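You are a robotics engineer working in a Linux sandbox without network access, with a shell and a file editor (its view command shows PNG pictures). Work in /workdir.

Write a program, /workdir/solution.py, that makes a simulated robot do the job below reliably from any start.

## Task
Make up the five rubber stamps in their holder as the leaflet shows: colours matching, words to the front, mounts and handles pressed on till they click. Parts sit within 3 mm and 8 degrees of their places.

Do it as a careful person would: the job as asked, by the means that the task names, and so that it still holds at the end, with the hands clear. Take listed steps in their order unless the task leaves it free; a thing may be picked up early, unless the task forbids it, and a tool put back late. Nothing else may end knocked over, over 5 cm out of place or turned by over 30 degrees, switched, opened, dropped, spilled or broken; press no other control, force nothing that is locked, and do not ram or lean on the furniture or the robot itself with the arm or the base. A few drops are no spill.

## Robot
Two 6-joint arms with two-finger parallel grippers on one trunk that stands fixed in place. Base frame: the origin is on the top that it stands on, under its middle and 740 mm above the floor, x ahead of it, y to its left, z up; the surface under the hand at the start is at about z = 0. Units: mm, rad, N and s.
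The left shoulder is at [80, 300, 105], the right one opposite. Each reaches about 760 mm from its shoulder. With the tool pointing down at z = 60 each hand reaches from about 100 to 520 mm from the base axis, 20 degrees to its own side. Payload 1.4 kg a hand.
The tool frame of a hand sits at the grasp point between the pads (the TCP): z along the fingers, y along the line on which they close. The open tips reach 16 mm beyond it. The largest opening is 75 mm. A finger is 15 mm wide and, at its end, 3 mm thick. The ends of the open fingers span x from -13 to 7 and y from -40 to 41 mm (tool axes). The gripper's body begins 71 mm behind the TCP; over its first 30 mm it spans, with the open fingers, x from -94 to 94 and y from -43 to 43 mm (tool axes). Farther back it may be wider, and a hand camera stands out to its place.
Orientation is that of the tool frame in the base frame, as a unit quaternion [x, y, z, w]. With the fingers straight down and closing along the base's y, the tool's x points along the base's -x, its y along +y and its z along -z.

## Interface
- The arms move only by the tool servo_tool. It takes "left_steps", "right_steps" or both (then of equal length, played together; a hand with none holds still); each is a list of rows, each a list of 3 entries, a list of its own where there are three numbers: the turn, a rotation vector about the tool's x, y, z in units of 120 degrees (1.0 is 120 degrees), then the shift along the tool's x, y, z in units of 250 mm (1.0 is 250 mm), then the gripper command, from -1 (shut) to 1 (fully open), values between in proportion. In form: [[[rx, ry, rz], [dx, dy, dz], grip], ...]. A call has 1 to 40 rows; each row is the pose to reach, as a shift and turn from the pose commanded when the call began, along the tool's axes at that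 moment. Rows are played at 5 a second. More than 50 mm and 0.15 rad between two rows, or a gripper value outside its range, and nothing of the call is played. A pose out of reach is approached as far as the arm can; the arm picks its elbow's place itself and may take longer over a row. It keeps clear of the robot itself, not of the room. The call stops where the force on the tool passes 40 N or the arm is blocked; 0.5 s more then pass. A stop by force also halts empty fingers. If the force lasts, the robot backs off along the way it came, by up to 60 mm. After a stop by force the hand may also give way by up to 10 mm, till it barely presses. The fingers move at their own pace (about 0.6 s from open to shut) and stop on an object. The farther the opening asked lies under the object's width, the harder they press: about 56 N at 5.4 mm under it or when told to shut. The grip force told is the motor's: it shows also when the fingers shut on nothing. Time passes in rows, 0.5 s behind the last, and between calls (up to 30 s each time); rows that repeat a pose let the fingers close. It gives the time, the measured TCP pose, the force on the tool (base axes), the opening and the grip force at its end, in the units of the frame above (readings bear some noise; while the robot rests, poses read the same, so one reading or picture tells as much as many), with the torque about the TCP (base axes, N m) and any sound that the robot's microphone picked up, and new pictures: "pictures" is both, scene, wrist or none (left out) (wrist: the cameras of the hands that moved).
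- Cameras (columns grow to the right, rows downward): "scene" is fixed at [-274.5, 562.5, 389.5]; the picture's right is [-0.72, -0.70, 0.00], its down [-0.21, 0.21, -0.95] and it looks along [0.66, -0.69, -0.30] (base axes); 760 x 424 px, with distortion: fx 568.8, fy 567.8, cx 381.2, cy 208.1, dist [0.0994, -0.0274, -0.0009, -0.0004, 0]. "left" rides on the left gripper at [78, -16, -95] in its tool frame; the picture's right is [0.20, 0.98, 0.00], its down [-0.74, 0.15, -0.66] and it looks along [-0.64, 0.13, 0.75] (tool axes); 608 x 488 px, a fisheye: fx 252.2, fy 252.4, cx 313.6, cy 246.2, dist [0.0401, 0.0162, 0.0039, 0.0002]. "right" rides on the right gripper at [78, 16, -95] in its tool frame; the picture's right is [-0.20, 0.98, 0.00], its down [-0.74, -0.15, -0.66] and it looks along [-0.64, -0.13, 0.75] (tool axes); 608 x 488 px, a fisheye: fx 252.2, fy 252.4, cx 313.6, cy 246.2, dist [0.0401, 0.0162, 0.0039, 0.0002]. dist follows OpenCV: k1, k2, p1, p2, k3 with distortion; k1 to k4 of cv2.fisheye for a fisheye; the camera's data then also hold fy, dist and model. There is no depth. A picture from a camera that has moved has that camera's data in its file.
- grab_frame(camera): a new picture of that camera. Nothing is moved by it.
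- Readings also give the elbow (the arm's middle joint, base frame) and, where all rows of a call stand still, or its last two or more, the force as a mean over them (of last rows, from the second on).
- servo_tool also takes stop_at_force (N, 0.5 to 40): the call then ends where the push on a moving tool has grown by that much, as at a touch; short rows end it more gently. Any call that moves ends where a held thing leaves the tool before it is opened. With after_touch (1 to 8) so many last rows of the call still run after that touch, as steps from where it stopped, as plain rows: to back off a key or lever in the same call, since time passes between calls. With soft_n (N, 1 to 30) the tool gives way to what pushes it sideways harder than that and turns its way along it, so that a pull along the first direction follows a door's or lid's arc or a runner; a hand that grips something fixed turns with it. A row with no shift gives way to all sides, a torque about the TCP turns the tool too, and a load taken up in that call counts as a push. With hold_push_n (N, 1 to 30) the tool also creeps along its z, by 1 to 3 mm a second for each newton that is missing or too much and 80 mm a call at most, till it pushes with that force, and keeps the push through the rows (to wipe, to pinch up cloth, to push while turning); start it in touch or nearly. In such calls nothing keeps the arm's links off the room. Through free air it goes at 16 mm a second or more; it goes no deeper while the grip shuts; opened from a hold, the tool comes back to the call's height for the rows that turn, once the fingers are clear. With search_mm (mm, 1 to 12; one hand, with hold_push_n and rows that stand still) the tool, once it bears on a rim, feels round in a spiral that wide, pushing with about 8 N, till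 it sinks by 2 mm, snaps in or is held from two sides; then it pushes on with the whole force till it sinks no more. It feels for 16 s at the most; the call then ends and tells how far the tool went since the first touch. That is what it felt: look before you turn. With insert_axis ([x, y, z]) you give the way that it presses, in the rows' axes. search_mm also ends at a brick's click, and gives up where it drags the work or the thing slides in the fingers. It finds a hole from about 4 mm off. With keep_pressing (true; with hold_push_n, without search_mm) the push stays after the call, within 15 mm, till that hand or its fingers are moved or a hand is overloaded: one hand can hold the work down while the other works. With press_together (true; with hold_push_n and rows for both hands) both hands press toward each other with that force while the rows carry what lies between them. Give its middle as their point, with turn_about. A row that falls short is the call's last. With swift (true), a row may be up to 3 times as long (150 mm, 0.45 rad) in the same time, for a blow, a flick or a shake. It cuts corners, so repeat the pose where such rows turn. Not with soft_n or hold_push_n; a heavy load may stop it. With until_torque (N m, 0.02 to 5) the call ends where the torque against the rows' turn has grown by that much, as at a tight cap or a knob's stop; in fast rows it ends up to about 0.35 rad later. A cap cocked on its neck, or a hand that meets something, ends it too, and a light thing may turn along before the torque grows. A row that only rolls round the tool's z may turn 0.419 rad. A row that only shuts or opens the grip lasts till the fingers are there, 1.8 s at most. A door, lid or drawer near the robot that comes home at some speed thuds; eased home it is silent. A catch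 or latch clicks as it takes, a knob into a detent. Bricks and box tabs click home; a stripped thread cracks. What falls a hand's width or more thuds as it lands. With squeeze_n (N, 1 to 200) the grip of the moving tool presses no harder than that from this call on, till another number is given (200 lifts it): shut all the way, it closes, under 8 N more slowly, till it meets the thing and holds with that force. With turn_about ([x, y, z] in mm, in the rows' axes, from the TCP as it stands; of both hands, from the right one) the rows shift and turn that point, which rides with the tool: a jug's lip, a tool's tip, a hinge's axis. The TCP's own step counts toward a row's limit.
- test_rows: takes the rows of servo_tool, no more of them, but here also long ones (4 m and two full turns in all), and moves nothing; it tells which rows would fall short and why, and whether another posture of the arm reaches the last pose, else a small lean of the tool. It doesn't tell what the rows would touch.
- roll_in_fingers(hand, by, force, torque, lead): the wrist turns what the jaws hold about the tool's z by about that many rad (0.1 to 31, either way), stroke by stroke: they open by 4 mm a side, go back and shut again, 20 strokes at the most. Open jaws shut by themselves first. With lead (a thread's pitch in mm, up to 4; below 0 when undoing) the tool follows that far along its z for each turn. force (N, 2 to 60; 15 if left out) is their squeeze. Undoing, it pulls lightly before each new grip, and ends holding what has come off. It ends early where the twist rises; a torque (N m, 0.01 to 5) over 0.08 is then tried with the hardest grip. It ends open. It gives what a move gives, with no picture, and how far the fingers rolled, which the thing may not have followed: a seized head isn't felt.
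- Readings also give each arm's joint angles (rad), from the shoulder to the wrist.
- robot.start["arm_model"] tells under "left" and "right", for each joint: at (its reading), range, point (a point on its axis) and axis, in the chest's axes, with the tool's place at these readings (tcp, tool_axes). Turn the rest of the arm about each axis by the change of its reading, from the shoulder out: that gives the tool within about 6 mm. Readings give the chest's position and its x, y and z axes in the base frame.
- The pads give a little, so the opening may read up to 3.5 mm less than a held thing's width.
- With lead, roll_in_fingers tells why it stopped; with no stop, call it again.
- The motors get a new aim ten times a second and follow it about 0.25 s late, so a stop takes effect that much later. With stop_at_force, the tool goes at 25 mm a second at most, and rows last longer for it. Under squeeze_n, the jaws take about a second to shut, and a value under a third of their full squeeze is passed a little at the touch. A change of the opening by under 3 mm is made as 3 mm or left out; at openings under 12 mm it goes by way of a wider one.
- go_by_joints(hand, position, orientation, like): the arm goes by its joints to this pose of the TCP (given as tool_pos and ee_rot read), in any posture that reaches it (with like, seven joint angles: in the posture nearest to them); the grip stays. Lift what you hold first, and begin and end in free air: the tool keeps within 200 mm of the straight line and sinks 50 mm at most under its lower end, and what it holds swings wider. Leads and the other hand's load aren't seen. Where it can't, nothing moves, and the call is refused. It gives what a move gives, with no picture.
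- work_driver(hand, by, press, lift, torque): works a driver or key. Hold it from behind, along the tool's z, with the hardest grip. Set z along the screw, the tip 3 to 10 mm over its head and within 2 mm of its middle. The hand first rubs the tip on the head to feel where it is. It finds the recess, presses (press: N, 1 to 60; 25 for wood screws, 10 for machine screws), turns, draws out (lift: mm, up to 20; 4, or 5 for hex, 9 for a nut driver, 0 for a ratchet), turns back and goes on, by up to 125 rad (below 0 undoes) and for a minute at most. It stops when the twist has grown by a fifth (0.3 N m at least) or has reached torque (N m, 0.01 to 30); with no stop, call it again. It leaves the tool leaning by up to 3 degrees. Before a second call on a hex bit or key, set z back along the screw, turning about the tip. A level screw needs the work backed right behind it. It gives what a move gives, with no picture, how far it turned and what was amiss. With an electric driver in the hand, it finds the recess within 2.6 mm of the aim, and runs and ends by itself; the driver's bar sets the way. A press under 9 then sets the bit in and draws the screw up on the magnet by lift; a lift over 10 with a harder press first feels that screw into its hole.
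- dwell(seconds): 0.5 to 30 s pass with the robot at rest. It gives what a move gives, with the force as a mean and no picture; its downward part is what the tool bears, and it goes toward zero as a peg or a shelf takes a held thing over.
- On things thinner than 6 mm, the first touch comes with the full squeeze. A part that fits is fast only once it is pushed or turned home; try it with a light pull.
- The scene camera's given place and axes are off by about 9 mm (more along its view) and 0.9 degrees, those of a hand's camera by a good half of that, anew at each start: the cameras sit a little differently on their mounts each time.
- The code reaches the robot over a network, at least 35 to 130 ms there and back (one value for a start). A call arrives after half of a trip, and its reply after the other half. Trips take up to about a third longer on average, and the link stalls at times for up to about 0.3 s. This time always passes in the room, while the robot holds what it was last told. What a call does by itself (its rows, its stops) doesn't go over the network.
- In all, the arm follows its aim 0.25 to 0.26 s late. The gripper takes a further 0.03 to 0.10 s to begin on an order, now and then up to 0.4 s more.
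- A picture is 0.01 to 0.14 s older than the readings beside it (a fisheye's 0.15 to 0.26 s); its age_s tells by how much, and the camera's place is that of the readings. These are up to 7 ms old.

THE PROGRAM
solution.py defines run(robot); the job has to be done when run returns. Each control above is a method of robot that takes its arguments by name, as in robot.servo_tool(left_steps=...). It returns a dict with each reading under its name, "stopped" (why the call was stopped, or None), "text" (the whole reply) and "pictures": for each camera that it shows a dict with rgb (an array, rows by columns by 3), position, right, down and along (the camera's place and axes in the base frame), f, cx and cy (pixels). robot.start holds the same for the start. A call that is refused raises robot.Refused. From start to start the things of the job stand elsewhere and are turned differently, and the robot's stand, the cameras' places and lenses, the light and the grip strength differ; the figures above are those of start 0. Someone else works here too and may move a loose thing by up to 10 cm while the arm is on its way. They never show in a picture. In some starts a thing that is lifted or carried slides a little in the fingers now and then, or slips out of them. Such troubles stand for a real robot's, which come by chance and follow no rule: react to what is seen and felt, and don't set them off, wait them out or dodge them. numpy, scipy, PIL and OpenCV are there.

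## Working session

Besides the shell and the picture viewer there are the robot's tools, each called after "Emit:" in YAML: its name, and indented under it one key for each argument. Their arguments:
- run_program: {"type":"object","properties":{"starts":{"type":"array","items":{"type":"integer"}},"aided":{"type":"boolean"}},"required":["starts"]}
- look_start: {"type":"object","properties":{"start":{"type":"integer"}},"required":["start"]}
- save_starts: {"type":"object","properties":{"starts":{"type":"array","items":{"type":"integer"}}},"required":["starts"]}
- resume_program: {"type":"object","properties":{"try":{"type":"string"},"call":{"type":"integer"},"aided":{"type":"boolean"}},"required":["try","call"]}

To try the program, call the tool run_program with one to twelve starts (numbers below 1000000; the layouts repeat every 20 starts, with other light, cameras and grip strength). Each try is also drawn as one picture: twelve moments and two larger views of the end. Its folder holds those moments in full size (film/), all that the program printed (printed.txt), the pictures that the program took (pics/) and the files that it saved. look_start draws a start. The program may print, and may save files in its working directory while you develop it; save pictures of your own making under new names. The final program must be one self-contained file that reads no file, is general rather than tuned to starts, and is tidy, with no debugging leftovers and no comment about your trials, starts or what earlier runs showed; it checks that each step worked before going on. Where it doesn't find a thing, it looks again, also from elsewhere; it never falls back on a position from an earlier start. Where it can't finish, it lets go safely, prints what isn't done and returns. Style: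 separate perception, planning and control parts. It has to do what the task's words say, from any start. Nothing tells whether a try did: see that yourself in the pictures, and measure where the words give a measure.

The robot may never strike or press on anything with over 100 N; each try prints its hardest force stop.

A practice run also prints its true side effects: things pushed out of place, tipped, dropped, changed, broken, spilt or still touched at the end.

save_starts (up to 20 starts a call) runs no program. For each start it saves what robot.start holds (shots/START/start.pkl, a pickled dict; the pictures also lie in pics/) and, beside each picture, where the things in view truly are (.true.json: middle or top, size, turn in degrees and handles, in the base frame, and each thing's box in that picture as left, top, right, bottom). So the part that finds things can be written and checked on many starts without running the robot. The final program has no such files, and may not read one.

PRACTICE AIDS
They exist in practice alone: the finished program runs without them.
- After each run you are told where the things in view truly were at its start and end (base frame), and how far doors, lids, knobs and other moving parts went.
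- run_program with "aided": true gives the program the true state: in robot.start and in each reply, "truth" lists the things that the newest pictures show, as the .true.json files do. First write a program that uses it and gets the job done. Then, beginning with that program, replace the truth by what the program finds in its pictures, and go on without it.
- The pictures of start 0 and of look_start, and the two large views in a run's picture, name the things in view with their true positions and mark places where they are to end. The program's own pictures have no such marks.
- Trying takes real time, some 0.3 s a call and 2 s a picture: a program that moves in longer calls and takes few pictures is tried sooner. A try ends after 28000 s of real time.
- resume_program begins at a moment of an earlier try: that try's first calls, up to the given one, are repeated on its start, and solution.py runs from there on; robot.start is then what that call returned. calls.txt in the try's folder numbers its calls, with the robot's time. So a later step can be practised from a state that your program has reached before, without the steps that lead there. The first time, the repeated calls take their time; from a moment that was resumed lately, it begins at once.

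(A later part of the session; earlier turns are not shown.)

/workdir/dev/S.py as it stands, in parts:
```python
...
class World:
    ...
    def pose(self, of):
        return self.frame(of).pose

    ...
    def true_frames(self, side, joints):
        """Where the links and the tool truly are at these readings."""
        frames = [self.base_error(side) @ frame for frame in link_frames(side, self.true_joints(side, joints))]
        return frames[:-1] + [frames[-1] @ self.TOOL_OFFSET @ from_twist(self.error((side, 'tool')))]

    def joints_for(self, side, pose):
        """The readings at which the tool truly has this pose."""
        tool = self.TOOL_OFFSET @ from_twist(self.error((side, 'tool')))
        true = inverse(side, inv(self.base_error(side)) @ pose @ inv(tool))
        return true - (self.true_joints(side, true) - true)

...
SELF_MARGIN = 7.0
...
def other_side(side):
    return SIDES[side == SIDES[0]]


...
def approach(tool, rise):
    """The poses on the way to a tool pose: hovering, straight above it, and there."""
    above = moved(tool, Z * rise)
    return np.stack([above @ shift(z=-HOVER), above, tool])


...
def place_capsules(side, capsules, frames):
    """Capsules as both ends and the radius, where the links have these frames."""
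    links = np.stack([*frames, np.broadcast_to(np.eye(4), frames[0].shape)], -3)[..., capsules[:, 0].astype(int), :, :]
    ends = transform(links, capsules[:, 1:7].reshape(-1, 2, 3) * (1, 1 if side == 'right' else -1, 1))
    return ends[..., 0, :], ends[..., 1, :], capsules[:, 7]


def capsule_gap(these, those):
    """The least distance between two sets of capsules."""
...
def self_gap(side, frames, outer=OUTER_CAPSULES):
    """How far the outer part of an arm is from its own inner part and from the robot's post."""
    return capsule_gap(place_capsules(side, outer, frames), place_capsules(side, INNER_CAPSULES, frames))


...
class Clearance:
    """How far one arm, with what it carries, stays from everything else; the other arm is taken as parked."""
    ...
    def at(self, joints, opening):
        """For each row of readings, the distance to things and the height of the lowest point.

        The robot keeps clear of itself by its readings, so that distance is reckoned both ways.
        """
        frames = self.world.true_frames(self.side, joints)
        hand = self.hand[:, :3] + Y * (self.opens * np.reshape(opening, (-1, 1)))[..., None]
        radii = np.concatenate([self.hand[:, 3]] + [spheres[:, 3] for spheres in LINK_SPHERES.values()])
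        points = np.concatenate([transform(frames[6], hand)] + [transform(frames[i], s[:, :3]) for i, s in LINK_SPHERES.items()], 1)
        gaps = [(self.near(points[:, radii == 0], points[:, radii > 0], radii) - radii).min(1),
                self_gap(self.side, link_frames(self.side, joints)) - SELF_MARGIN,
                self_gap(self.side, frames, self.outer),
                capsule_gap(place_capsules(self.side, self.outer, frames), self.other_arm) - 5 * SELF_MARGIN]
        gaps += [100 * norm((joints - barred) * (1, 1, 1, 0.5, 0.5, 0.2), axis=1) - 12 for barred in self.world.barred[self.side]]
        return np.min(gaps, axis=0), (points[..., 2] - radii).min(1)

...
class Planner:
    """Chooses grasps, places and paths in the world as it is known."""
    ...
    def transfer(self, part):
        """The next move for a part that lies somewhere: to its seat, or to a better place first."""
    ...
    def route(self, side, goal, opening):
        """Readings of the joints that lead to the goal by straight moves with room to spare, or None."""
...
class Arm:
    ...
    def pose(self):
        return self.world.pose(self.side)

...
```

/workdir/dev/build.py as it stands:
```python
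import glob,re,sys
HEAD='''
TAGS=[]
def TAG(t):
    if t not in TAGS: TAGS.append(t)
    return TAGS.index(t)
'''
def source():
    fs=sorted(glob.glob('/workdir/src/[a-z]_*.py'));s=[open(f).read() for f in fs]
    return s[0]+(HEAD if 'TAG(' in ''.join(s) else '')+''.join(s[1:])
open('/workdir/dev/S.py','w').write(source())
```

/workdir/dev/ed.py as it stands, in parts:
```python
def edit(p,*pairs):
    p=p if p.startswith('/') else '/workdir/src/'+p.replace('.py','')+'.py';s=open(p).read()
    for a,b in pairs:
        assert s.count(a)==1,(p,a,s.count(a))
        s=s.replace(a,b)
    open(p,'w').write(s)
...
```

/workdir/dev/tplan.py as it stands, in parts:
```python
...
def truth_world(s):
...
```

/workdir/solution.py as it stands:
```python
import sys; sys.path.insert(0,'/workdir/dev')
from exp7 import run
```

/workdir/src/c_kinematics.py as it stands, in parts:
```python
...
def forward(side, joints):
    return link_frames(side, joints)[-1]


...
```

```bash
cd /workdir; cat src/h_control.py src/i_job.py
```

```text
# ======================================================================================
# Control: one arm
# ======================================================================================

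ROW_TURN, ROW_SHIFT, MAX_ROWS = 120 * DEG, 250.0, 40
JOINT_SLACK = np.array([0.6, 1.0, 0.9, 0.7, 0.5, 0.6]) * DEG


class Setback(Exception):
    """A step did not work out; it may be tried again in another way."""


def read_pose(reply, side):
    return make_pose(Rotation.from_quat(reply[f'{side}_ee_rot']).as_matrix(), reply[f'{side}_tool_pos'])


def line_between(start, end, step, angle=0.1):
    way = to_twist(inv(start) @ end)
    count = int(max(norm(way[:3]) / step, norm(way[3:]) / angle)) + 1
    return start @ from_twist(way * np.linspace(0, 1, count + 1)[1:, None])


class Arm:
    """Moves one arm to true poses, as far as the world knows the arm's errors."""

    def __init__(self, robot, side, world):
        self.robot, self.side, self.world = robot, side, world
        self.opening, self.least_width, self.clicks = MAX_OPENING, None, 0
        self.read(robot.start)
        self.aim = self.reading

    def read(self, reply):
        self.reading = read_pose(reply, self.side)
        self.joints = inverse(self.side, self.reading)
        self.width = reply[f'{self.side}_gripper_width']
        self.force = np.array(reply[f'{self.side}_ft_force'])
        if reply.get('stopped'):
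            self.aim = self.reading
        self.clicks += bool(re.search(r'heard:.*(snap|click)', reply['text']))
        self.world.set_joints(self.side, self.joints)
        if self.least_width is not None and self.width < self.least_width:
            raise Setback('it slipped out of the fingers')

    def pose(self):
        return self.world.pose(self.side)

    def play(self, poses, bearing_on=False):
        """Run through poses, given as they are to read. Returns whether the call was stopped.

        What the arm falls short by is made up in the next move, unless it may be `bearing_on` something.
        """
        poses = [*line_between(self.aim, poses[0], 45, 0.14), *poses[1:]]
        if len(poses) > MAX_ROWS:
            return self.play(poses[:MAX_ROWS], True) or self.play(poses[MAX_ROWS:], bearing_on)
        grip = 2 * self.opening / MAX_OPENING - 1
        rows = [[(twist[3:] / ROW_TURN).tolist(), (twist[:3] / ROW_SHIFT).tolist(), float(grip)]
                for twist in to_twist(inv(self.aim) @ np.array(poses))]
        try:
            reply = self.robot.servo_tool(**{f'{self.side}_steps': rows})
        except self.robot.Refused as refusal:
            raise Setback(f'a move was refused: {refusal}') from None
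        short = re.search(r'out of reach.*?row (\d+)', reply['text'])
        self.aim = poses[-1] if bearing_on and not short else read_pose(reply, self.side)
        self.read(reply)
        if short:
            self.world.barred[self.side].append(inverse(self.side, poses[int(short[1]) - 1]))
            raise Setback('the arm does not get there')
        return bool(reply['stopped'])

    def swing(self, joints):
        """Go to these readings with all joints turning evenly."""
        while True:
            steps = np.linspace(self.joints, joints, 60)
            poses = forward(self.side, steps)
            change = to_twist(inv(poses[:-1]) @ poses[1:])
            count = int(59 * max(norm(change[:, :3], axis=1).max() / 36, norm(change[:, 3:], axis=1).max() / 0.12)) + 2
            if self.play(forward(self.side, np.linspace(self.joints, joints, count + 1)[1:26])):
                raise Setback('the arm met something on its way')
            if count <= 25:
                return

    def glide(self, pose, step=15.0):
        """Go straight to a true pose."""
        joints = self.world.joints_for(self.side, pose)
        if joint_room(joints) < 0.005:
            raise Setback('a pose is out of reach')
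        poses = line_between(self.aim, forward(self.side, joints), step)
        self.play([*poses, poses[-1]])

    def descend(self, pose, start, end, bearing_on=False):
        """Come straight down between two heights over a true pose.

        Every joint backs off first, so that friction and play always leave it on the same side.
        """
        heights = np.r_[start + 5, np.arange(start, end, -1.5), end, end]
        high, *path = self.world.joints_for(self.side, moved(pose, Z * heights[:, None]))
        if joint_room(np.array([high, *path])).min() < 0.005:
            raise Setback('a pose is out of reach')
        back = (high - path[0]) * (0, 1, 1, 1, 0, 0)
        back = np.where(back > 0, 1, -1) * np.maximum(np.abs(back), JOINT_SLACK)
        poses = forward(self.side, np.r_[path[0] + back * np.c_[[1, 1, 2 / 3, 1 / 3]], path])
        clear = moved(self.aim, Z * max(poses[0, 2, 3] - self.aim[2, 3], 0))
        self.play([*line_between(self.aim, clear, 6), *line_between(clear, poses[0], 15), *poses[1:]], bearing_on)

    def sink(self, pose):
        """Go on down to the height of a true pose without turning back, and return how far above it the tool ends."""
        for _ in range(2):
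            drop = self.pose()[2, 3] - pose[2, 3]
            if drop > 0.6:
                poses = line_between(self.aim, moved(self.aim, -Z * min(drop, 6)), 1.0)
                self.play([*poses, poses[-1]], bearing_on=True)
        return self.pose()[2, 3] - pose[2, 3]

    def set_opening(self, opening):
        self.opening = min(opening, MAX_OPENING)
        self.play([self.aim] * 2, bearing_on=True)

    def press(self, point):
        """Push straight down at a point, harder and harder until something clicks, then ease off.

        The joints are springs: each is aimed beyond its place by as much as its share of the load asks.
        """
        rest, force = inverse(self.side, self.aim), 0
        give = give_under_load(self.world.true_frames(self.side, self.joints), point)
        for harder in PRESS_FORCES:
            forces, force = np.r_[np.arange(force + 4, harder, 4), harder, harder, harder], harder
            if self.play(forward(self.side, rest + give * forces[:, None]), bearing_on=True):
                return
            if self.clicks:
                break
        self.play(forward(self.side, rest + give * np.c_[[2 * force / 3, force / 3, 0, -1, -1]]), bearing_on=True)

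    def snapshot(self):
        """A picture from the wrist, once the arm has come to rest."""
        for _ in range(6):
            before = self.reading
            self.read(self.robot.dwell(seconds=0.5))
            if norm(self.reading[:3, 3] - before[:3, 3]) < 0.28:
                break
        return self.robot.grab_frame(camera=self.side)['pictures'][self.side]


# ======================================================================================
# Control: the job
# ======================================================================================

KINDS = ('die', 'mount', 'handle')
# Views over the table: bearing, radius, height and lean of the tool.
SURVEY = {
    'left': [(5, 170, 195, 22), (-30, 170, 195, 22), (-65, 170, 195, 22), (-100, 170, 195, 22), (-135, 170, 195, 22),
             (-60, 190, 260, 38), (10, 190, 260, 38)],
    'right': [(-60, 220, 195, 22), (-28, 220, 195, 22), (4, 220, 195, 22), (36, 220, 195, 22), (68, 220, 195, 22),
              (0, 240, 260, 38)],
}
# For each round of tries at a seat: how far off the opening may be, and the number of tries.
SEARCH_ROUNDS = ((0.5, 6), (0.9, 9), (1.4, 14))
# A part has gone in when it ends this far under its highest touch, and within these limits of height over its seat.
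GONE_IN = {'die': (1.7, 1.5, 2.8), 'mount': (3.5, 3.3, 5.0), 'handle': (3.5, 7.3, 9.0)}


class Job:
    def __init__(self, robot):
        self.world = World(make_things(), {side: inverse(side, read_pose(robot.start, side)) for side in SIDES})
        self.perception, self.planner = Perception(self.world), Planner(self.world)
        self.arms = {side: Arm(robot, side, self.world) for side in SIDES}
        self.holder, self.rack, self.parts = self.perception.holder, self.perception.rack, self.perception.parts
        self.done = set()
        for side, arm in self.arms.items():
            self.perception.take(side, robot.start['pictures'][side], arm.width)

    # ---- getting about ----

    def refresh(self):
        """Return from older pictures to the arms as they stand now."""
        for side, arm in self.arms.items():
            self.world.set_joints(side, arm.joints)

    def swing(self, arm, joints):
        self.refresh()
        route = self.planner.route(arm.side, joints, arm.width) if joint_room(joints) > 0.01 else None
        if route is None:
            raise Setback('there is no clear path')
        for joints in route:
            arm.swing(joints)

    def park(self, arm):
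        if np.abs(arm.joints - parked_joints(arm.side)).max() > 0.1:
            self.swing(arm, parked_joints(arm.side))

    def travel(self, arm, pose):
        self.park(self.arms[other_side(arm.side)])
        self.swing(arm, self.world.joints_for(arm.side, pose))

    def draw_in(self):
        """Before anything is known of the table, bring both hands in towards their bases."""
        for side, arm in self.arms.items():
            height = max(arm.reading[2, 3], 140)
            arm.swing(inverse(side, polar_pose(side, arm.joints[0] / DEG, PARKED[side][1] + 20, height, 20)))

    # ---- looking ----

    def look(self, arm):
        return self.perception.take(arm.side, arm.snapshot(), arm.width)

    def survey(self, offset=0):
        """Look over the whole table with both wrists for whatever is not known."""
        pictures = []
        for side, arm in self.arms.items():
            self.park(self.arms[other_side(side)])
            for bearing, *rest in SURVEY[side]:
                with suppress(Setback):
                    self.swing(arm, inverse(side, polar_pose(side, bearing + offset, *rest)))
                    pictures.append(self.look(arm))
        self.perception.survey(pictures)
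        self.refresh()

    def view(self, spot, leave_out, tried):
        """Take a close picture of a spot from a side not yet tried."""
        choice = self.planner.viewpoint(spot, leave_out, tried)
        if choice is None:
            raise Setback('there is no place to look from')
        arm = self.arms[choice[0]]
        self.travel(arm, choice[1])
        tried.append(self.world.camera_frame(arm.side).pose[:3, 3])
        return self.look(arm)

    def locate(self, thing):
        """Make sure of where a loose thing lies, looking from more and more places."""
        tried = []
        for attempt in range(6):
            if attempt == 3:
                self.world.forget(thing)
            if not thing.known:
                self.survey(-12 * attempt % 30 - 15)
                continue
            picture = self.view(self.world.middle(thing), self.world.with_riders(thing), tried)
            if self.perception.confirm(thing, picture):
                return
        raise Setback('it is not to be found')

    # ---- taking and setting down ----

    def pick(self, part):
        """Take a part; returns the transfer that it is held for."""
        for _ in range(4):
            if not part.sure:
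                self.locate(part)
            transfer, planned_for = self.planner.transfer(part), self.world.pose(part)
            if transfer is None:
                part.sure = False
                raise Setback('no hand can take it')
            arm = self.arms[transfer.side]
            self.travel(arm, approach(planned_for @ transfer.hold, PICK_RISE)[0])
            self.world.unsettle(part, NUDGE * (part.parent is None))
            if self.perception.confirm(part, self.look(arm)):
                change = to_twist(inv(planned_for) @ self.world.pose(part))
                if norm(change[:3]) < 8 and norm(change[3:]) < 8 * DEG:
                    self.grip(arm, part, transfer.hold, transfer.width)
                    self.lift(arm, PICK_RISE)
                    return transfer
        raise Setback('it is not where it was seen')

    def grip(self, arm, part, hold, width):
        """From hovering over a part, go down round it and shut the fingers."""
        def tool():
            return self.world.pose(part) @ hold

        arm.opening = min(width + PICK_GAP, MAX_OPENING)
        arm.glide(moved(tool(), Z * (PICK_RISE + 4)))
        arm.descend(tool(), PICK_RISE + 2, PICK_RISE - 2)
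        if self.perception.follow_all(self.look(arm), [part])[part] < 0:
            part.sure = False
            raise Setback('it has moved')
        arm.descend(tool(), PICK_RISE + 2, PICK_RISE - 2)
        arm.descend(tool(), PICK_RISE + 2, 3, bearing_on=True)
        if arm.sink(tool()) > 2.5:
            part.sure = False
            raise Setback('the fingers did not get round it')
        arm.set_opening(0)
        if not -4 < arm.width - width < 2:
            part.sure = False
            raise Setback('the fingers did not close on it as they should')
        self.world.hand_over(part, arm.side)
        self.world.unsettle(part, GRIP_PLAY)
        self.perception.centre_in_hand(part, hold)
        arm.least_width = arm.width - 6

    def lift(self, arm, rise):
        hover, above, _ = approach(arm.pose(), rise)
        arm.glide(above, 4)
        arm.glide(hover)

    def let_go(self, arm, part, onto, pose, rise):
        """Open the fingers on a part that rests in a pose, and draw them clear."""
        arm.least_width = None
        self.world.put(part, onto, pose, spread((4, 4, 0.1), (0.1, 0.1, 3)) if onto is None else spread(0.7, 1.5))
        arm.set_opening(arm.width + 1 + RELEASE_GAP)
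        self.lift(arm, rise)
        arm.set_opening(MAX_OPENING)

    def check_hold(self, arm, part, onto=None, creep=CREEP):
        """See how a part sits in the fingers now, and where the thing under it is."""
        picture = self.look(arm)
        if self.perception.follow_held(picture, part, creep) < 0:
            raise Setback('it sits askew in the fingers')
        self.world.unsettle(self.holder, NUDGE)
        if self.perception.follow_all(picture, [self.holder], [part])[self.holder] <= 0 and onto is not None:
            self.holder.sure = False
            raise Setback('the holder is not where it was')

    def set_down(self, arm, part, goal):
        """Put the part in the hand on the table."""
        def tool():
            return goal @ inv(self.world.local_pose(part))

        self.travel(arm, approach(tool(), PICK_RISE)[0])
        with suppress(Setback):
            self.check_hold(arm, part)
        arm.glide(moved(tool(), Z * PICK_RISE))
        arm.descend(tool(), 10, 6)
        arm.descend(tool(), 10, -1.5, bearing_on=True)
        self.let_go(arm, part, None, settled(part, self.world.pose(part), resting_poses(part.kind, part.colour)), PICK_RISE)

    # ---- seating ----

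    def seat(self, arm, part, onto, goal):
        """Lower the part in the hand into its pocket, onto its peg or into its hole, by light touches."""
        depth, rim, (drop, lowest, highest) = SEAT_DEPTH[part.kind], 0, GONE_IN[part.kind]

        def tool(spot=(0, 0)):
            return self.world.pose(onto) @ goal @ shift(*spot) @ inv(self.world.local_pose(part))

        def touch(spot):
            arm.descend(tool(spot), depth + 3, -1.5, bearing_on=True)
            return (inv(self.world.pose(onto) @ goal) @ self.world.pose(part))[:3, 3]

        self.travel(arm, approach(tool(), depth + 10)[0])
        self.check_hold(arm, part, onto)
        arm.glide(moved(tool(), Z * (depth + 10)))
        for number, (doubt, tries) in enumerate(SEARCH_ROUNDS):
            for _ in range(2):
                arm.descend(tool(), depth + 7, depth + 3)
            self.check_hold(arm, part, onto, CREEP * (1 + 50 * number))
            search, drift = Search(doubt), np.zeros(2)
            if part.kind == 'die':
                rim = max(rim, touch((2.2, 2.2))[2])
            for count in range(tries):
                spot = search.best()
                reached = touch(spot - drift)
                if reached[2] < np.clip(rim - drop, lowest, highest):
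                    return
                rim = max(rim, reached[2])
                search.rule_out(reached[:2])
                drift += (reached[:2] - spot) / (count + 2)
        raise Setback('it does not go in')

    def check_seated(self, arm, part):
        """Look whether a part sits in its place, from elsewhere if need be."""
        onto, seat = self.planner.seat_of(part)
        picture, tried = self.look(arm), []
        while not self.perception.is_seated(picture, part, seat):
            if len(tried) == 2:
                return False
            picture = self.view(self.world.middle(part), [part], tried)
        return True

    def press_again(self, part):
        """Take a seated part anew from above and press it."""
        onto, seat = self.planner.seat_of(part)
        grasp = self.planner.in_place(part)
        if grasp is None:
            raise Setback('no hand can press it')
        arm = self.arms[grasp.side]
        self.travel(arm, approach(self.world.pose(part) @ grasp.hold, PICK_RISE)[0])
        self.perception.follow_all(self.look(arm))
        arm.clicks = 0
        self.grip(arm, part, grasp.hold, grasp.width)
        self.finish_part(arm, part, onto, self.world.local_pose_in(part, onto))

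    def finish_part(self, arm, part, onto, goal):
        """Press a seated part home, let go of it and check it."""
        if part.kind != 'die':
            with suppress(Setback):
                arm.press(self.world.middle(part))
        clicked = part.kind == 'die' or arm.clicks > 0
        self.let_go(arm, part, onto, goal, SEAT_DEPTH[part.kind] + 10)
        if not self.check_seated(arm, part):
            self.lose(part)
            raise Setback('it is not in its place')
        if clicked:
            self.done.add(part)

    def advance(self, part):
        """Take the next step with a part."""
        if not self.holder.sure:
            self.locate(self.holder)
        if part.parent is self.planner.seat_of(part)[0]:
            return self.press_again(part)
        transfer = self.pick(part)
        arm = self.arms[transfer.side]
        if transfer.onto is None:
            self.planner.stagings[part] += 1
            return self.set_down(arm, part, transfer.goal)
        arm.clicks = 0
        self.seat(arm, part, transfer.onto, transfer.goal)
        self.finish_part(arm, part, transfer.onto, transfer.goal)

    # ---- when something goes wrong ----

    def lose(self, part):
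        """A part has fallen near where it was last; it may lie any way up."""
        spot = self.world.middle(part) * (1, 1, 0)
        self.world.put(part, None, shift(*spot) @ resting_poses(part.kind, part.colour)[0], ON_TABLE)
        part.sure, part.tumbled = False, True

    def recover(self, part):
        """Leave both hands empty, open and clear of things."""
        for arm in self.arms.values():
            if part.parent == arm.side and arm.width > arm.least_width:
                with suppress(Setback):
                    self.rise_clear(arm)
                    goal = self.planner.out_of_hand(part, arm.width)
                    if goal is not None:
                        self.set_down(arm, part, goal)
            if part.parent == arm.side:
                self.lose(part)
            arm.least_width = None
            if arm.opening < MAX_OPENING:
                arm.set_opening(max(arm.opening, arm.width + RELEASE_GAP))
                self.rise_clear(arm)
                arm.set_opening(MAX_OPENING)

    def rise_clear(self, arm):
        with suppress(Setback):
            self.lift(arm, PICK_RISE)

    def install(self, part):
        setbacks = 0
        for _ in range(10):
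            if part in self.done or setbacks == 4:
                return
            try:
                self.advance(part)
            except Setback as setback:
                print(f'{part.name}: {setback}')
                setbacks += 1
                self.recover(part)

    def run(self):
        self.draw_in()
        self.survey()
        for kind in KINDS:
            for _ in range(2):
                for part in self.parts:
                    below = self.planner.seat_of(part)[0]
                    if part.kind == kind and (below is self.holder or below in self.done):
                        self.install(part)
        for arm in self.arms.values():
            with suppress(Setback):
                self.park(arm)
        missing = [part.name for part in self.parts if part not in self.done]
        print('Not done: ' + ', '.join(missing) if missing else 'All five stamps are made up.')


def run(robot):
    Job(robot).run()
```

```bash
cd /workdir; cat dev/devrun.py dev/brief.py dev/replay.py dev/ed.py dev/common.py dev/tplan.py dev/tsurvey.py dev/t41.py; ls runs; nproc
```

```text
"""Runs S.Job with logging: log.txt (steps), looks.pkl (pictures + world before each), vNNN.jpg."""
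from common import *
import traceback,inspect
from tsurvey import report
CALLS=True
def run(robot):
    start=int(os.getcwd().split('start')[-1].split('_')[0]);f=open('log.txt','w');lk=open('looks.pkl','wb');T0=time.time();n=[0,0];last=[None]
    def log(*a): print(*a,file=f,flush=True)
    S.LOG=log
    class Spy:
        start=robot.start;Refused=robot.Refused
        def __getattr__(s,k):
            def call(**a):
                r=getattr(robot,k)(**a);n[1]+=1;Spy.last=r
                extra=[l for l in r['text'].split('\n') if l and not l.startswith(('left_','right_','right joints','left joints','chest','time','head pan','picture','stops so far'))] if k!='grab_frame' else []
                if extra or r.get('stopped'): log('   call',n[1],k,r.get('stopped'),[e[:110] for e in extra if e not in str(r.get('stopped'))])
                return r
            return call
    def flush():
        if last[0] is None: return
        i,p,tag=last[0];last[0]=None;fs={t:x for t,x in p.fits.items() if x}
        cv2.imwrite('v%03d.jpg'%i,draw(p,fs.values()),[1,80])
        if tag!='survey': log('  look',i,p.side[0],tag,' '.join('%s:%d/%d'%(''.join(w[0] for w in t.name.split()).upper() if not t.colour else t.kind[0]+t.colour[0],x.matched,x.seen) for t,x in fs.items()))
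    class J(Job):
        def look(s,arm):
            flush();d=arm.snapshot();w=s.world;sv=w.save();nm=lambda p:p.name if isinstance(p,Thing) else p
            fr=inspect.stack()[1:4];tag=fr[0].function if fr[0].function not in('view','check_hold') else fr[0].function+'<'+fr[1].function
            pickle.dump(dict(i=n[0],call=n[1],tag=tag,side=arm.side,data={k:(cv2.imencode('.png',v)[1] if k=='rgb' else v) for k,v in d.items()},width=arm.width,state=sv[0],cov=sv[1].astype('f4'),joints=sv[2],ff=dict(s.perception.finger_fits),part=getattr(s,'cur',None),
                things=[dict(parent=nm(t.parent),anchor=t.anchor,sure=t.sure,tumbled=t.tumbled) for t in w.things]),lk);lk.flush()
            p=s.perception.take(arm.side,d,arm.width);last[0]=(n[0],p,tag);n[0]+=1;return p
        def survey(s,*a):
            super().survey(*a);flush();log('survey',report(s.perception,start),[(h,(s.world.error((h,'joints'))/DEG).round(1).tolist()) for h in SIDES],s.perception.finger_fits)
        def advance(s,part):
            flush();s.cur=part.name;log('==',part.name,'call',n[1],'t %.0f real %.0f'%(Spy.last.get('time',0),time.time()-T0));s.ctx=None
            try: return super().advance(part)
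            except Setback as e: flush();log('  !! SETBACK',part.name,e);raise
        def grip(s,arm,part,hold,width):
            flush();P=s.world.pose(part)@hold;log('  grip',arm.side,P[:3,3].round(),'lean %.0f'%np.degrees(np.arccos(-P[2,2])),'w',width,'hold',hold[:3,3].round(1),'room %.2f'%joint_room(s.world.joints_for(arm.side,P)))
            super().grip(arm,part,hold,width);flush();s.h=hold;log('  gripped',arm.width,'inhand',s.inh(part))
        def inh(s,part): return (to_twist(s.h@s.world.local_pose(part))/[1,1,1,DEG,DEG,DEG]).round(1)
        def rel(s):
            arm,part,onto,goal=s.ctx;return (to_twist(inv(s.world.pose(onto)@goal)@s.world.pose(part))/[1,1,1,DEG,DEG,DEG]).round(1)
        def check_hold(s,arm,part,onto=None,*a):
            b=s.rel() if s.ctx else ''
            try: super().check_hold(arm,part,onto,*a)
            finally: flush();log('    before',b,'after',s.rel() if s.ctx else '','inhand',s.inh(part),'w',arm.width)
        def seat(s,arm,part,onto,goal):
            s.ctx=(arm,part,onto,goal);super().seat(arm,part,onto,goal);log('  seated',s.rel())
        def let_go(s,arm,part,onto,pose,rise):
            log('  let_go',onto and onto.name,s.world.pose(part)[:3,3].round(1),'clicks',arm.clicks);s.ctx=None;super().let_go(arm,part,onto,pose,rise)
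        def check_seated(s,arm,part):
            r=super().check_seated(arm,part);flush();log('  check',r,(to_twist(inv(s.planner.seat_of(part)[1])@s.world.local_pose(part))/[1,1,1,DEG,DEG,DEG]).round(1));return r
    job=J(Spy());job.ctx=None
    for arm in job.arms.values():
        def wrap_(arm=arm,play=arm.play):
            def p(poses,bearing_on=False):
                r=play(poses,bearing_on)
                if CALLS and bearing_on and job.ctx and job.ctx[1].parent==arm.side: log('     ',n[1],job.rel(),'F',arm.force,'STOP' if r else '')
                return r
            arm.play=p
        wrap_()
    try: job.run()
    except BaseException: log(traceback.format_exc());raise
    finally: flush();log('END real %.0f calls %d looks %d'%(time.time()-T0,n[1],n[0]));print('real %.0f calls %d looks %d'%(time.time()-T0,n[1],n[0]))
import sys,re
for run in sys.argv[1:]:
    print('#',run);cur=None
    def out():
        if cur: print(cur['h'],cur.get('g',''),'pecks',cur['p'],'z',' '.join(cur['z'][-7:]),cur.get('c',''),cur.get('s',''))
    for l in open(f'/workdir/runs/{run}/log.txt'):
        l=l.rstrip()
        if l.startswith('=='): out();w=l.split();cur=dict(h='%s %s r%s'%(w[1],w[2],w[-1]),p=0,z=[],ph=0)
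        elif l.startswith('survey'): out();cur=cur and dict(h='  ..',p=0,z=[],ph=0);print(l[:330])
        elif l.startswith('END'): out();cur=None;print(l)
        elif not cur: continue
        elif l.startswith('  grip '): cur['g']=l.split()[1][0]+' '+re.search(r'lean \d+',l)[0]
        elif re.match(r' +\d+ \[',l) and not cur['ph']: cur['p']+=1;cur['z'].append(l.split('[')[1].split()[2])
        elif l.startswith('  seated'): cur['ph']=1
        elif l.startswith('  let_go None'): cur['c']='staged'
        elif l.startswith('  check'): cur['c']=re.sub(' +',' ',l[8:])
        elif 'SETBACK' in l: cur['s']='!! '+' '.join(l.split()[4:])
from common import *
def looks(run):
    f=open(f'/workdir/runs/{run}/looks.pkl','rb')
    while True:
        try: yield pickle.load(f)
        except EOFError: return
def get(run,ids):
    ids=set(ids);out={}
    for L in looks(run):
        if L['i'] in ids: out[L['i']]=L
        if len(out)==len(ids): break
    return out
def data_of(L):
    d=dict(L['data']);d['rgb']=cv2.imdecode(d['rgb'],1);return d
def restore(L,w=None):
    if w is None: w=World(make_things(),L['joints'])
    by={t.name:t for t in w.things}
    w.state=L['state'].copy();w.covariance=L['cov'].astype(float);w.joints=dict(L['joints'])
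    for t,d in zip(w.things,L['things']):
        t.parent=by.get(d['parent'],d['parent']);t.anchor=d['anchor'];t.sure=d['sure'];t.tumbled=d['tumbled']
    P=Perception(w);P.finger_fits=dict(L['ff']);return w,P,by
def take(L,w=None):
    w,P,by=restore(L,w);return w,P,by,P.take(L['side'],data_of(L),L['width'])
def survey_pics(run):
    Ls=[]
    for L in looks(run):
        if L['tag']!='survey': break
        Ls.append(L)
    w,P,by=restore(Ls[0]);pics=[P.take(L['side'],data_of(L),L['width']) for L in Ls]
    return w,P,by,pics
def edit(p,*pairs):
    p=p if p.startswith('/') else '/workdir/src/'+p.replace('.py','')+'.py';s=open(p).read()
    for a,b in pairs:
        assert s.count(a)==1,(p,a,s.count(a))
        s=s.replace(a,b)
    open(p,'w').write(s)
def between(p,a,b,new):
    p=p if p.startswith('/') else '/workdir/src/'+p.replace('.py','')+'.py';s=open(p).read()
    assert s.count(a)==1,(a,s.count(a));i=s.index(a);j=s.index(b,i)
    open(p,'w').write(s[:i]+new+s[j:])
import sys;sys.path.insert(0,'/workdir/dev')
import pickle,json,glob,time,os
from S import *
import S
np.set_printoptions(precision=2,suppress=True,linewidth=200)
WORD=dict(received='blue',urgent='red',copy='green',paid='yellow',void='white')
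def truth(start):
    d={}
    for f in glob.glob(f'/workdir/shots/{start%20}/pics/*.true.json'):
        for t in json.load(open(f))['things']: d[t['name']]=t
    out={}
    for n,t in d.items():
        w=n.split();c=t['centre'];M=shift(c[0],c[1],0)@turn(Z,t['yaw']*DEG)
        if w[-1]=='holder': out['holder']=M
        elif w[-1]=='die': out[w[0]+' die']=M
        elif w[-1]=='mount': out[WORD[w[0]]+' mount']=M
        elif w[-1]=='handle':
            if t['tilt']<10: out[w[0]+' handle']=M@shift(z=6)
            else: out['lying']=(w[0],np.array(c),t['yaw'])
    for k,c in enumerate(('red','yellow','white','blue','green')):
        if c+' handle' in out and ('rack' not in out or c=='white'): out['rack']=out[c+' handle']@shift(-(k-2)*62,0,-6)
    return out
def draw(pic,fits,scale=2,gain=True):
    im=pic.rgb[:380,:,::-1];im=np.clip(im*max(1,min(4,170/np.percentile(im,85))),0,255).astype(np.uint8)
    im=cv2.resize(im,None,fx=scale,fy=scale,interpolation=cv2.INTER_CUBIC)
    for f in fits:
        e,px,n,off,res,c=f.detail
        for p,r,cc in zip(px+n*(off-res)[:,None],res,c):
            cv2.circle(im,tuple(np.int32(((p+.5)*scale-.5)*16)),14,(0,255,0) if abs(r)<.9 and cc>.02 else (255,0,255),-1,16,4)
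    return im[::-1,::-1].copy()
def grid(ims,cols,out='/workdir/pics/m.png'):
    ims=list(ims)
    while len(ims)%cols: ims.append(ims[0]*0)
    cv2.imwrite(out,np.vstack([np.hstack(ims[i:i+cols]) for i in range(0,len(ims),cols)]))
def newthings():
    t=[Thing('holder','',holder_shape()),Thing('rack','',rack_shape())]
    for c in COLOURS: t+=[Thing('die',c,die_shape(c)),Thing('mount',c,mount_shape(c)),Thing('handle',c,HandleShape(c))]
    return t

def start_of(s): return pickle.load(open(f'/workdir/shots/{s%20}/start.pkl','rb'))
def read_joints(r,side): return inverse(side,make_pose(Rotation.from_quat(r[side+'_ee_rot']).as_matrix(),r[side+'_tool_pos']))
def new_world(s): st=start_of(s);return World(make_things(),{h:read_joints(st,h) for h in SIDES})
SHOW=np.array([(200,230,245),(255,80,0),(0,0,255),(0,170,0),(0,220,255),(255,255,255),(90,160,220),(30,70,130),(200,150,130),(120,70,60),(0,0,0)],np.uint8)
def classes(pic):
    e=evidence(pic.colour[:380,:,None],np.arange(len(MATERIALS)));im=SHOW[e.argmax(-1)];im[e.max(-1)<0]=(255,0,255);im[pic.usable[:380]==0]=90
    return im[::-1,::-1].copy()
from common import *
LF={0:(614,-197,-91),1:(545,76,-45),5:(622,-136,-90),7:(638,-237,-90),9:(566,-216,-89),12:(488,113,-43),13:(466,70,-45),15:(496,94,-44),16:(561,-22,-47),17:(637,-233,-90),18:(539,-3,-45),19:(507,105,-46),6:(505,-175,-90),2:(510,100,-45)}
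PARK={'left':(5,170,195,22),'right':(-30,200,195,22)}
def truth_world(s):
    w=new_world(s);tr=truth(s);T={t.name:t for t in w.things};c=spread(1,1)
    x,y,a=LF.get(s%20,(620,-200,-90));w.put(T['leaflet'],None,shift(x,y)@turn(Z,a*DEG)@shift(0,-96.5),c)
    for t in w.things:
        if t.name in tr: w.put(t,None,tr[t.name],c)
        elif t.kind=='handle':
            if tr.get('lying',[0])[0]==t.colour: w.put(t,None,shift(*tr['lying'][1][:2])@turn(Z,tr['lying'][2]*DEG)@resting_poses('handle',t.colour)[0],c)
            else: w.put(t,None,tr['rack']@shift(62*(('red','yellow','white','blue','green').index(t.colour)-2),0,6),c)
    for h in SIDES: w.joints[h]=inverse(h,polar_pose(h,*PARK[h]))
    return w,T
def lean(M): return np.degrees(np.arccos(-M[2,2]))
def sim(s):
    w,T=truth_world(s);pl=Planner(w);out=[];t0=time.time();c=spread(1,1);nroute=0
    for t in w.things[3:]:
        o=t.kind[0]+t.colour[0]+':'
        if not t.known or not pl.seat_of(t)[0].known: out.append(o+'?');continue
        for k in range(3):
            v=pl.viewpoint(transform(w.pose(t),centre_of(t.shape)),[t],[])
            if v is None: o+='NOVIEW '
            tf=pl.transfer(t)
            if tf is None: o+='NOPLAN';break
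            h=tf.side;g=other_side(h);w.joints[g]=inverse(g,polar_pose(g,*PARK[g]));P=w.pose(t)@tf.hold
            q=w.joints_for(h,approach(P,PICK_RISE)[0]);r=pl.route(h,q,75)
            if r is None: o+='NOROUTE1 '
            w.joints[h]=q;w.put(t,h,inv(tf.hold),c);G=w.pose(tf.onto)@tf.goal@tf.hold
            q=w.joints_for(h,approach(G,pl.rise(t,tf.onto))[0]);r2=pl.route(h,q,tf.width)
            if r2 is None: o+='NOROUTE2 '
            w.joints[h]=q;w.put(t,tf.onto,tf.goal,c);o+='%s%.0f'%(h[0].upper(),tf.cost)+('(%.0f/%.0f)'%(lean(P),lean(G)) if max(lean(P),lean(G))>15 else '')
            nroute+=len(r if r is not None else [])+len(r2 if r2 is not None else [])
            if tf.onto is not None: break
        if not o.endswith(':R0'): out.append(o)
    print(s,'%.0fs'%(time.time()-t0),nroute,*out,flush=True)
if __name__=='__main__':
    for s in map(int,sys.argv[1:]): sim(s)
from common import *
def report(P,s,verbose=False):
    w=P.world;tr=truth(s);out=[]
    for t in w.things:
        if t.kind=='leaflet': out.append('leaflet %.2f %s %.0f'%(P.leaflet_score,transform(w.pose(t),[0,96.5,0])[:2].round(),heading(w.pose(t))/DEG) if t.known else 'NO LEAFLET');continue
        if not t.known: out.append(t.name+' MISSING %s'%getattr(t,'outcomes',''));continue
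        M=w.pose(t)
        if t.name in tr: d=norm(M[:2,3]-tr[t.name][:2,3]);a=wrap(heading(M)-heading(tr[t.name]))/DEG
        elif t.kind=='handle' and tr.get('lying',[0])[0]==t.colour: d=norm(transform(M,[0,0,29])[:2]-tr['lying'][1][:2]);a=0
        else: continue
        if t.kind=='handle':a=0
        if t.kind=='rack':a=wrap(2*a*DEG)/2/DEG
        if d>5 or abs(a)>5 or verbose: out.append('%s %s d%.0f a%.0f'%(t.name,getattr(t,'outcomes',''),d,a))
    return '; '.join(out)
if __name__=='__main__':
  for s in map(int,sys.argv[1:]):
    t0=time.time();L=pickle.load(open(f'/workdir/runs/009_start{s}/log.pkl','rb'));P=Perception(new_world(s))
    pics=[P.take(h,p,r[h+'_gripper_width']) for h,r,p in L];P.survey(pics)
    print(s,'%.0fs'%(time.time()-t0),P.finger_fits,report(P,s,len(sys.argv)<3))
from replay import *
from tsurvey import report
from zoom import zoom
run=sys.argv[1];start=int(run.split('start')[1]);w,P,by,pics=survey_pics(run);tr=truth(start)
R=[p for p in pics if p.side=='right']
P.find(P.holder,R);P.find_leaflet(R)
for p in pics: p.relate_to_table(P.camera(p),Boxes(w.boxes()))
for p in R:
    P.claim_known(p,[P.rack])
    for s in P.sight(p,P.rack,WORK_CENTRE,650,resting_poses('rack',None)[:1]):
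        print(pics.index(p),'%.2f'%s.score,(to_twist(inv(tr['rack'])@s.pose)/[1,1,1,DEG,DEG,DEG]).round())
P.find(P.rack,R);print(P.rack.outcomes,(to_twist(inv(tr['rack'])@w.pose(P.rack))/[1,1,1,DEG,DEG,DEG]).round())
grid([zoom(p,w,[P.rack],w.middle(P.rack),(300,150),3) for p in (R[2],R[3],R[5])],2)
002_start1
003_start0
004_start0
005_start19
006_start0
006_start11
006_start8
007_start11
008_start14
009_start20
009_start21
009_start25
009_start27
009_start29
009_start32
009_start33
009_start35
009_start36
009_start37
009_start38
009_start39
010_start0
011_start14
011_start8
012_start8
013_start8
014_start8
015_start1
015_start8
016_start1
017_start1
018_start1
019_start0
019_start1
019_start19
019_start7
020_start19
021_start19
021_start8
022_start0
022_start1
2
```

View /workdir/start0/pics/000_scene.png

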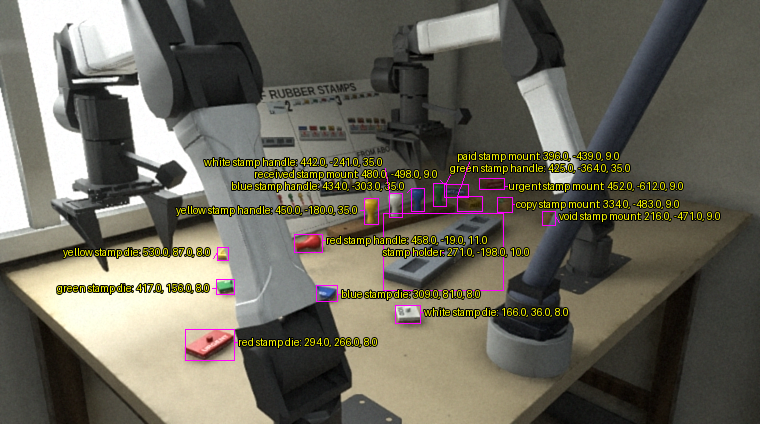

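```bash
cd /workdir; export OMP_NUM_THREADS=1; printf "import sys; sys.path.insert(0,'/workdir/dev')\nfrom devrun import run\n" > solution.py
cd dev; python - <<'E'
from ed import *
edit('g_planning',("self.other_arm) - 5 * SELF_MARGIN]","self.other_arm) - SELF_MARGIN]"))
E
python build.py; (python tplan.py 12 13 0 1 2 3 4 5 6 7 > /tmp/a.txt &  python tplan.py 8 9 10 11 14 15 16 17 18 19 > /tmp/b.txt; wait); cat /tmp/a.txt /tmp/b.txt
```

```text
12 24s 39 db:L2 dg:NOROUTE1 NOROUTE2 R0 dw:R3 mb:R5 mr:R12(30/30)R0 mw:R2 hb:R1 hr:R1 hg:R1 hy:R1 hw:R1
13 30s 53 dr:L16(30/30)R0 dy:NOROUTE1 L11(30/30) dw:L7R0 mr:R5(22/22) my:R1
0 13s 42 dr:L3 dg:L6R0 dy:L9(20/20)R0 mb:R1 mr:R2 hr:L16(44/37)
1 16s 43 db:R22(30/30)R0 dg:R1 dw:L7R0 mb:R5(22/22) mr:R12(37/37)R0 mw:R3 hr:R1 hg:R1
2 19s 50 db:R1 dy:L7R0 dw:R1 mb:R8(22/22)R0 mr:R9(22/22) my:R2 mw:R2
3 13s 38 db:L3 dr:L2 dg:L7R0 dy:R1 dw:R1
4 14s 46 db:L8R0 dg:R2 dy:L7R0 dw:R1 mb:R2 mr:R2 hb:R1
5 13s 44 db:L3 dr:L3 dg:L8R0 dy:L7R0 hr:R2 hy:R1
6 9s 29 db:L6(22/22) mb:? mw:? hb:? hr:R2 hg:R5(22/22) hy:R2 hw:?
7 18s 48 dr:R2 dg:L7R0 dy:R5(22/22) dw:L7R0 hr:R1 hg:R20R18(37/44)
8 13s 44 dr:L6(22/22) dy:R1 dw:L7R0 mb:R4
9 11s 42 dg:R5(22/22) dy:L7R0 mb:R2 mr:R2
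10 17s 51 db:L2 dr:L6R0 dg:L7R0 dy:L9(22/22)R0 dw:R1 hb:R1 hr:R2 hy:R1 hw:R1
11 17s 45 dg:L7R0 dy:L7R0 dw:R4 mr:R2 mg:R6(20/20)
14 15s 48 db:L2 dr:L6(22/22) dg:R1 dy:L6R0 mb:R2 mr:R2 hb:R1 hr:L17(44/37)
15 20s 51 db:L3 dr:R1 dg:R1 dy:R4R0 dw:L18(30/30)R0 mb:R12(30/30)R0 mr:R17(44/44)R0 my:R8(22/22)R0 mw:R2 hg:R1 hw:R1
16 15s 44 dg:L7R0 dw:? mb:R6(20/20) mr:R29(44/44)R0 my:R3 mw:? hg:R1 hw:R2
17 22s 55 db:R2 dg:L9(22/22)R0 dy:L7R0 dw:R1 mr:R8(22/22)R0 hr:R22(22/22)R15(44/37)
18 12s 40 db:? dy:R1 dw:R4 mb:? mr:R5(22/22) my:R5R0 hb:R4 hw:R1
19 24s 48 db:R4 dy:L5 mb:R9(30/30) mr:R7(20/20) hg:R23(22/22)R15(44/37)
```

```bash
cd /workdir/dev; export OMP_NUM_THREADS=1; cat > t52.py <<'E'
from tplan import *
import sys
s=int(sys.argv[1]);name=sys.argv[2]
w,T=truth_world(s);pl=Planner(w);t=T[name];tf=pl.transfer(t);h=tf.side
print(w.pose(t)[:3,3],h,tf.cost)
P=w.pose(t)@tf.hold;q=w.joints_for(h,approach(P,PICK_RISE)[0]);print('goal',q/DEG,'from',w.joints[h]/DEG)
cl=Clearance(w,h,(),w.joints[other_side(h)])
J=np.linspace(w.joints[h],q,12)
fr=w.true_frames(h,J)
print(np.c_[forward(h,J)[:,:3,3],np.array(cl.at(J,75)).T,self_gap(h,fr),capsule_gap(place_capsules(h,cl.outer,fr),cl.other_arm)])
print(pl.route(h,q,75))
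E
python t52.py 12 'green die'; python t52.py 13 'yellow die'
```

```text
[38. 94.  0.] right 0.4900000000653395
goal [91.04 29.7  81.38 64.41 95.36 49.83] from [-30.   -23.63 107.11  74.52  90.     0.  ]
[[ 233.21 -400.    195.     55.42  181.6    62.42  493.98]
 [ 266.7  -368.98  191.39   55.19  177.28   62.19  509.31]
 [ 294.46 -328.78  186.06   54.9   171.43   61.9   498.88]
 [ 314.04 -280.54  178.98   54.55  164.01   61.55  456.78]
 [ 323.23 -226.03  170.1    54.15  154.97   61.15  406.26]
 [ 320.28 -167.65  159.41   53.69  144.28   60.69  351.01]
 [ 303.99 -108.27  146.9    53.18  131.94   60.18  288.71]
 [ 273.9   -51.08  132.59   52.62  117.93   59.62  214.77]
 [ 230.36    0.58  116.49   52.    102.28   59.    146.  ]
 [ 174.55   43.43   98.66   51.33   84.99   58.33   88.48]
 [ 108.51   74.51   79.14   14.85   66.11   22.24   68.35]
 [  34.96   91.36   58.     12.13   45.7    18.66   57.25]]
None
[  14. -161.    0.] left 10.500000000059542
goal [-100.66   26.6    88.91   40.84   70.99  -36.65] from [  5.   -29.7  110.11  77.59  90.     0.  ]
[[ 229.35  314.82  195.     11.2   181.6    62.64  465.8 ]
 [ 256.44  286.64  192.87   19.39  179.22   62.51  478.31]
 [ 278.4   249.78  188.61   30.36  174.73   62.34  468.39]
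 [ 292.89  205.31  182.19    7.5   168.11   62.14  442.98]
 [ 297.88  154.93  173.61    9.37  159.37   61.89  397.9 ]
 [ 291.71  100.83  162.87   41.19  148.51   61.61  339.26]
 [ 273.3    45.61  150.01   54.29  135.59   61.29  278.82]
 [ 242.18   -7.86  135.06   53.93  120.64   60.93  222.55]
 [ 198.59  -56.61  118.08   44.69  103.74   60.54  167.38]
 [ 143.46  -97.72   99.16   23.62   84.97   30.37  101.08]
 [  78.43 -128.51   78.39   -3.05   64.44    2.79   40.24]
 [   5.75 -146.71   55.88    6.64   42.27   23.18   13.64]]
None
```

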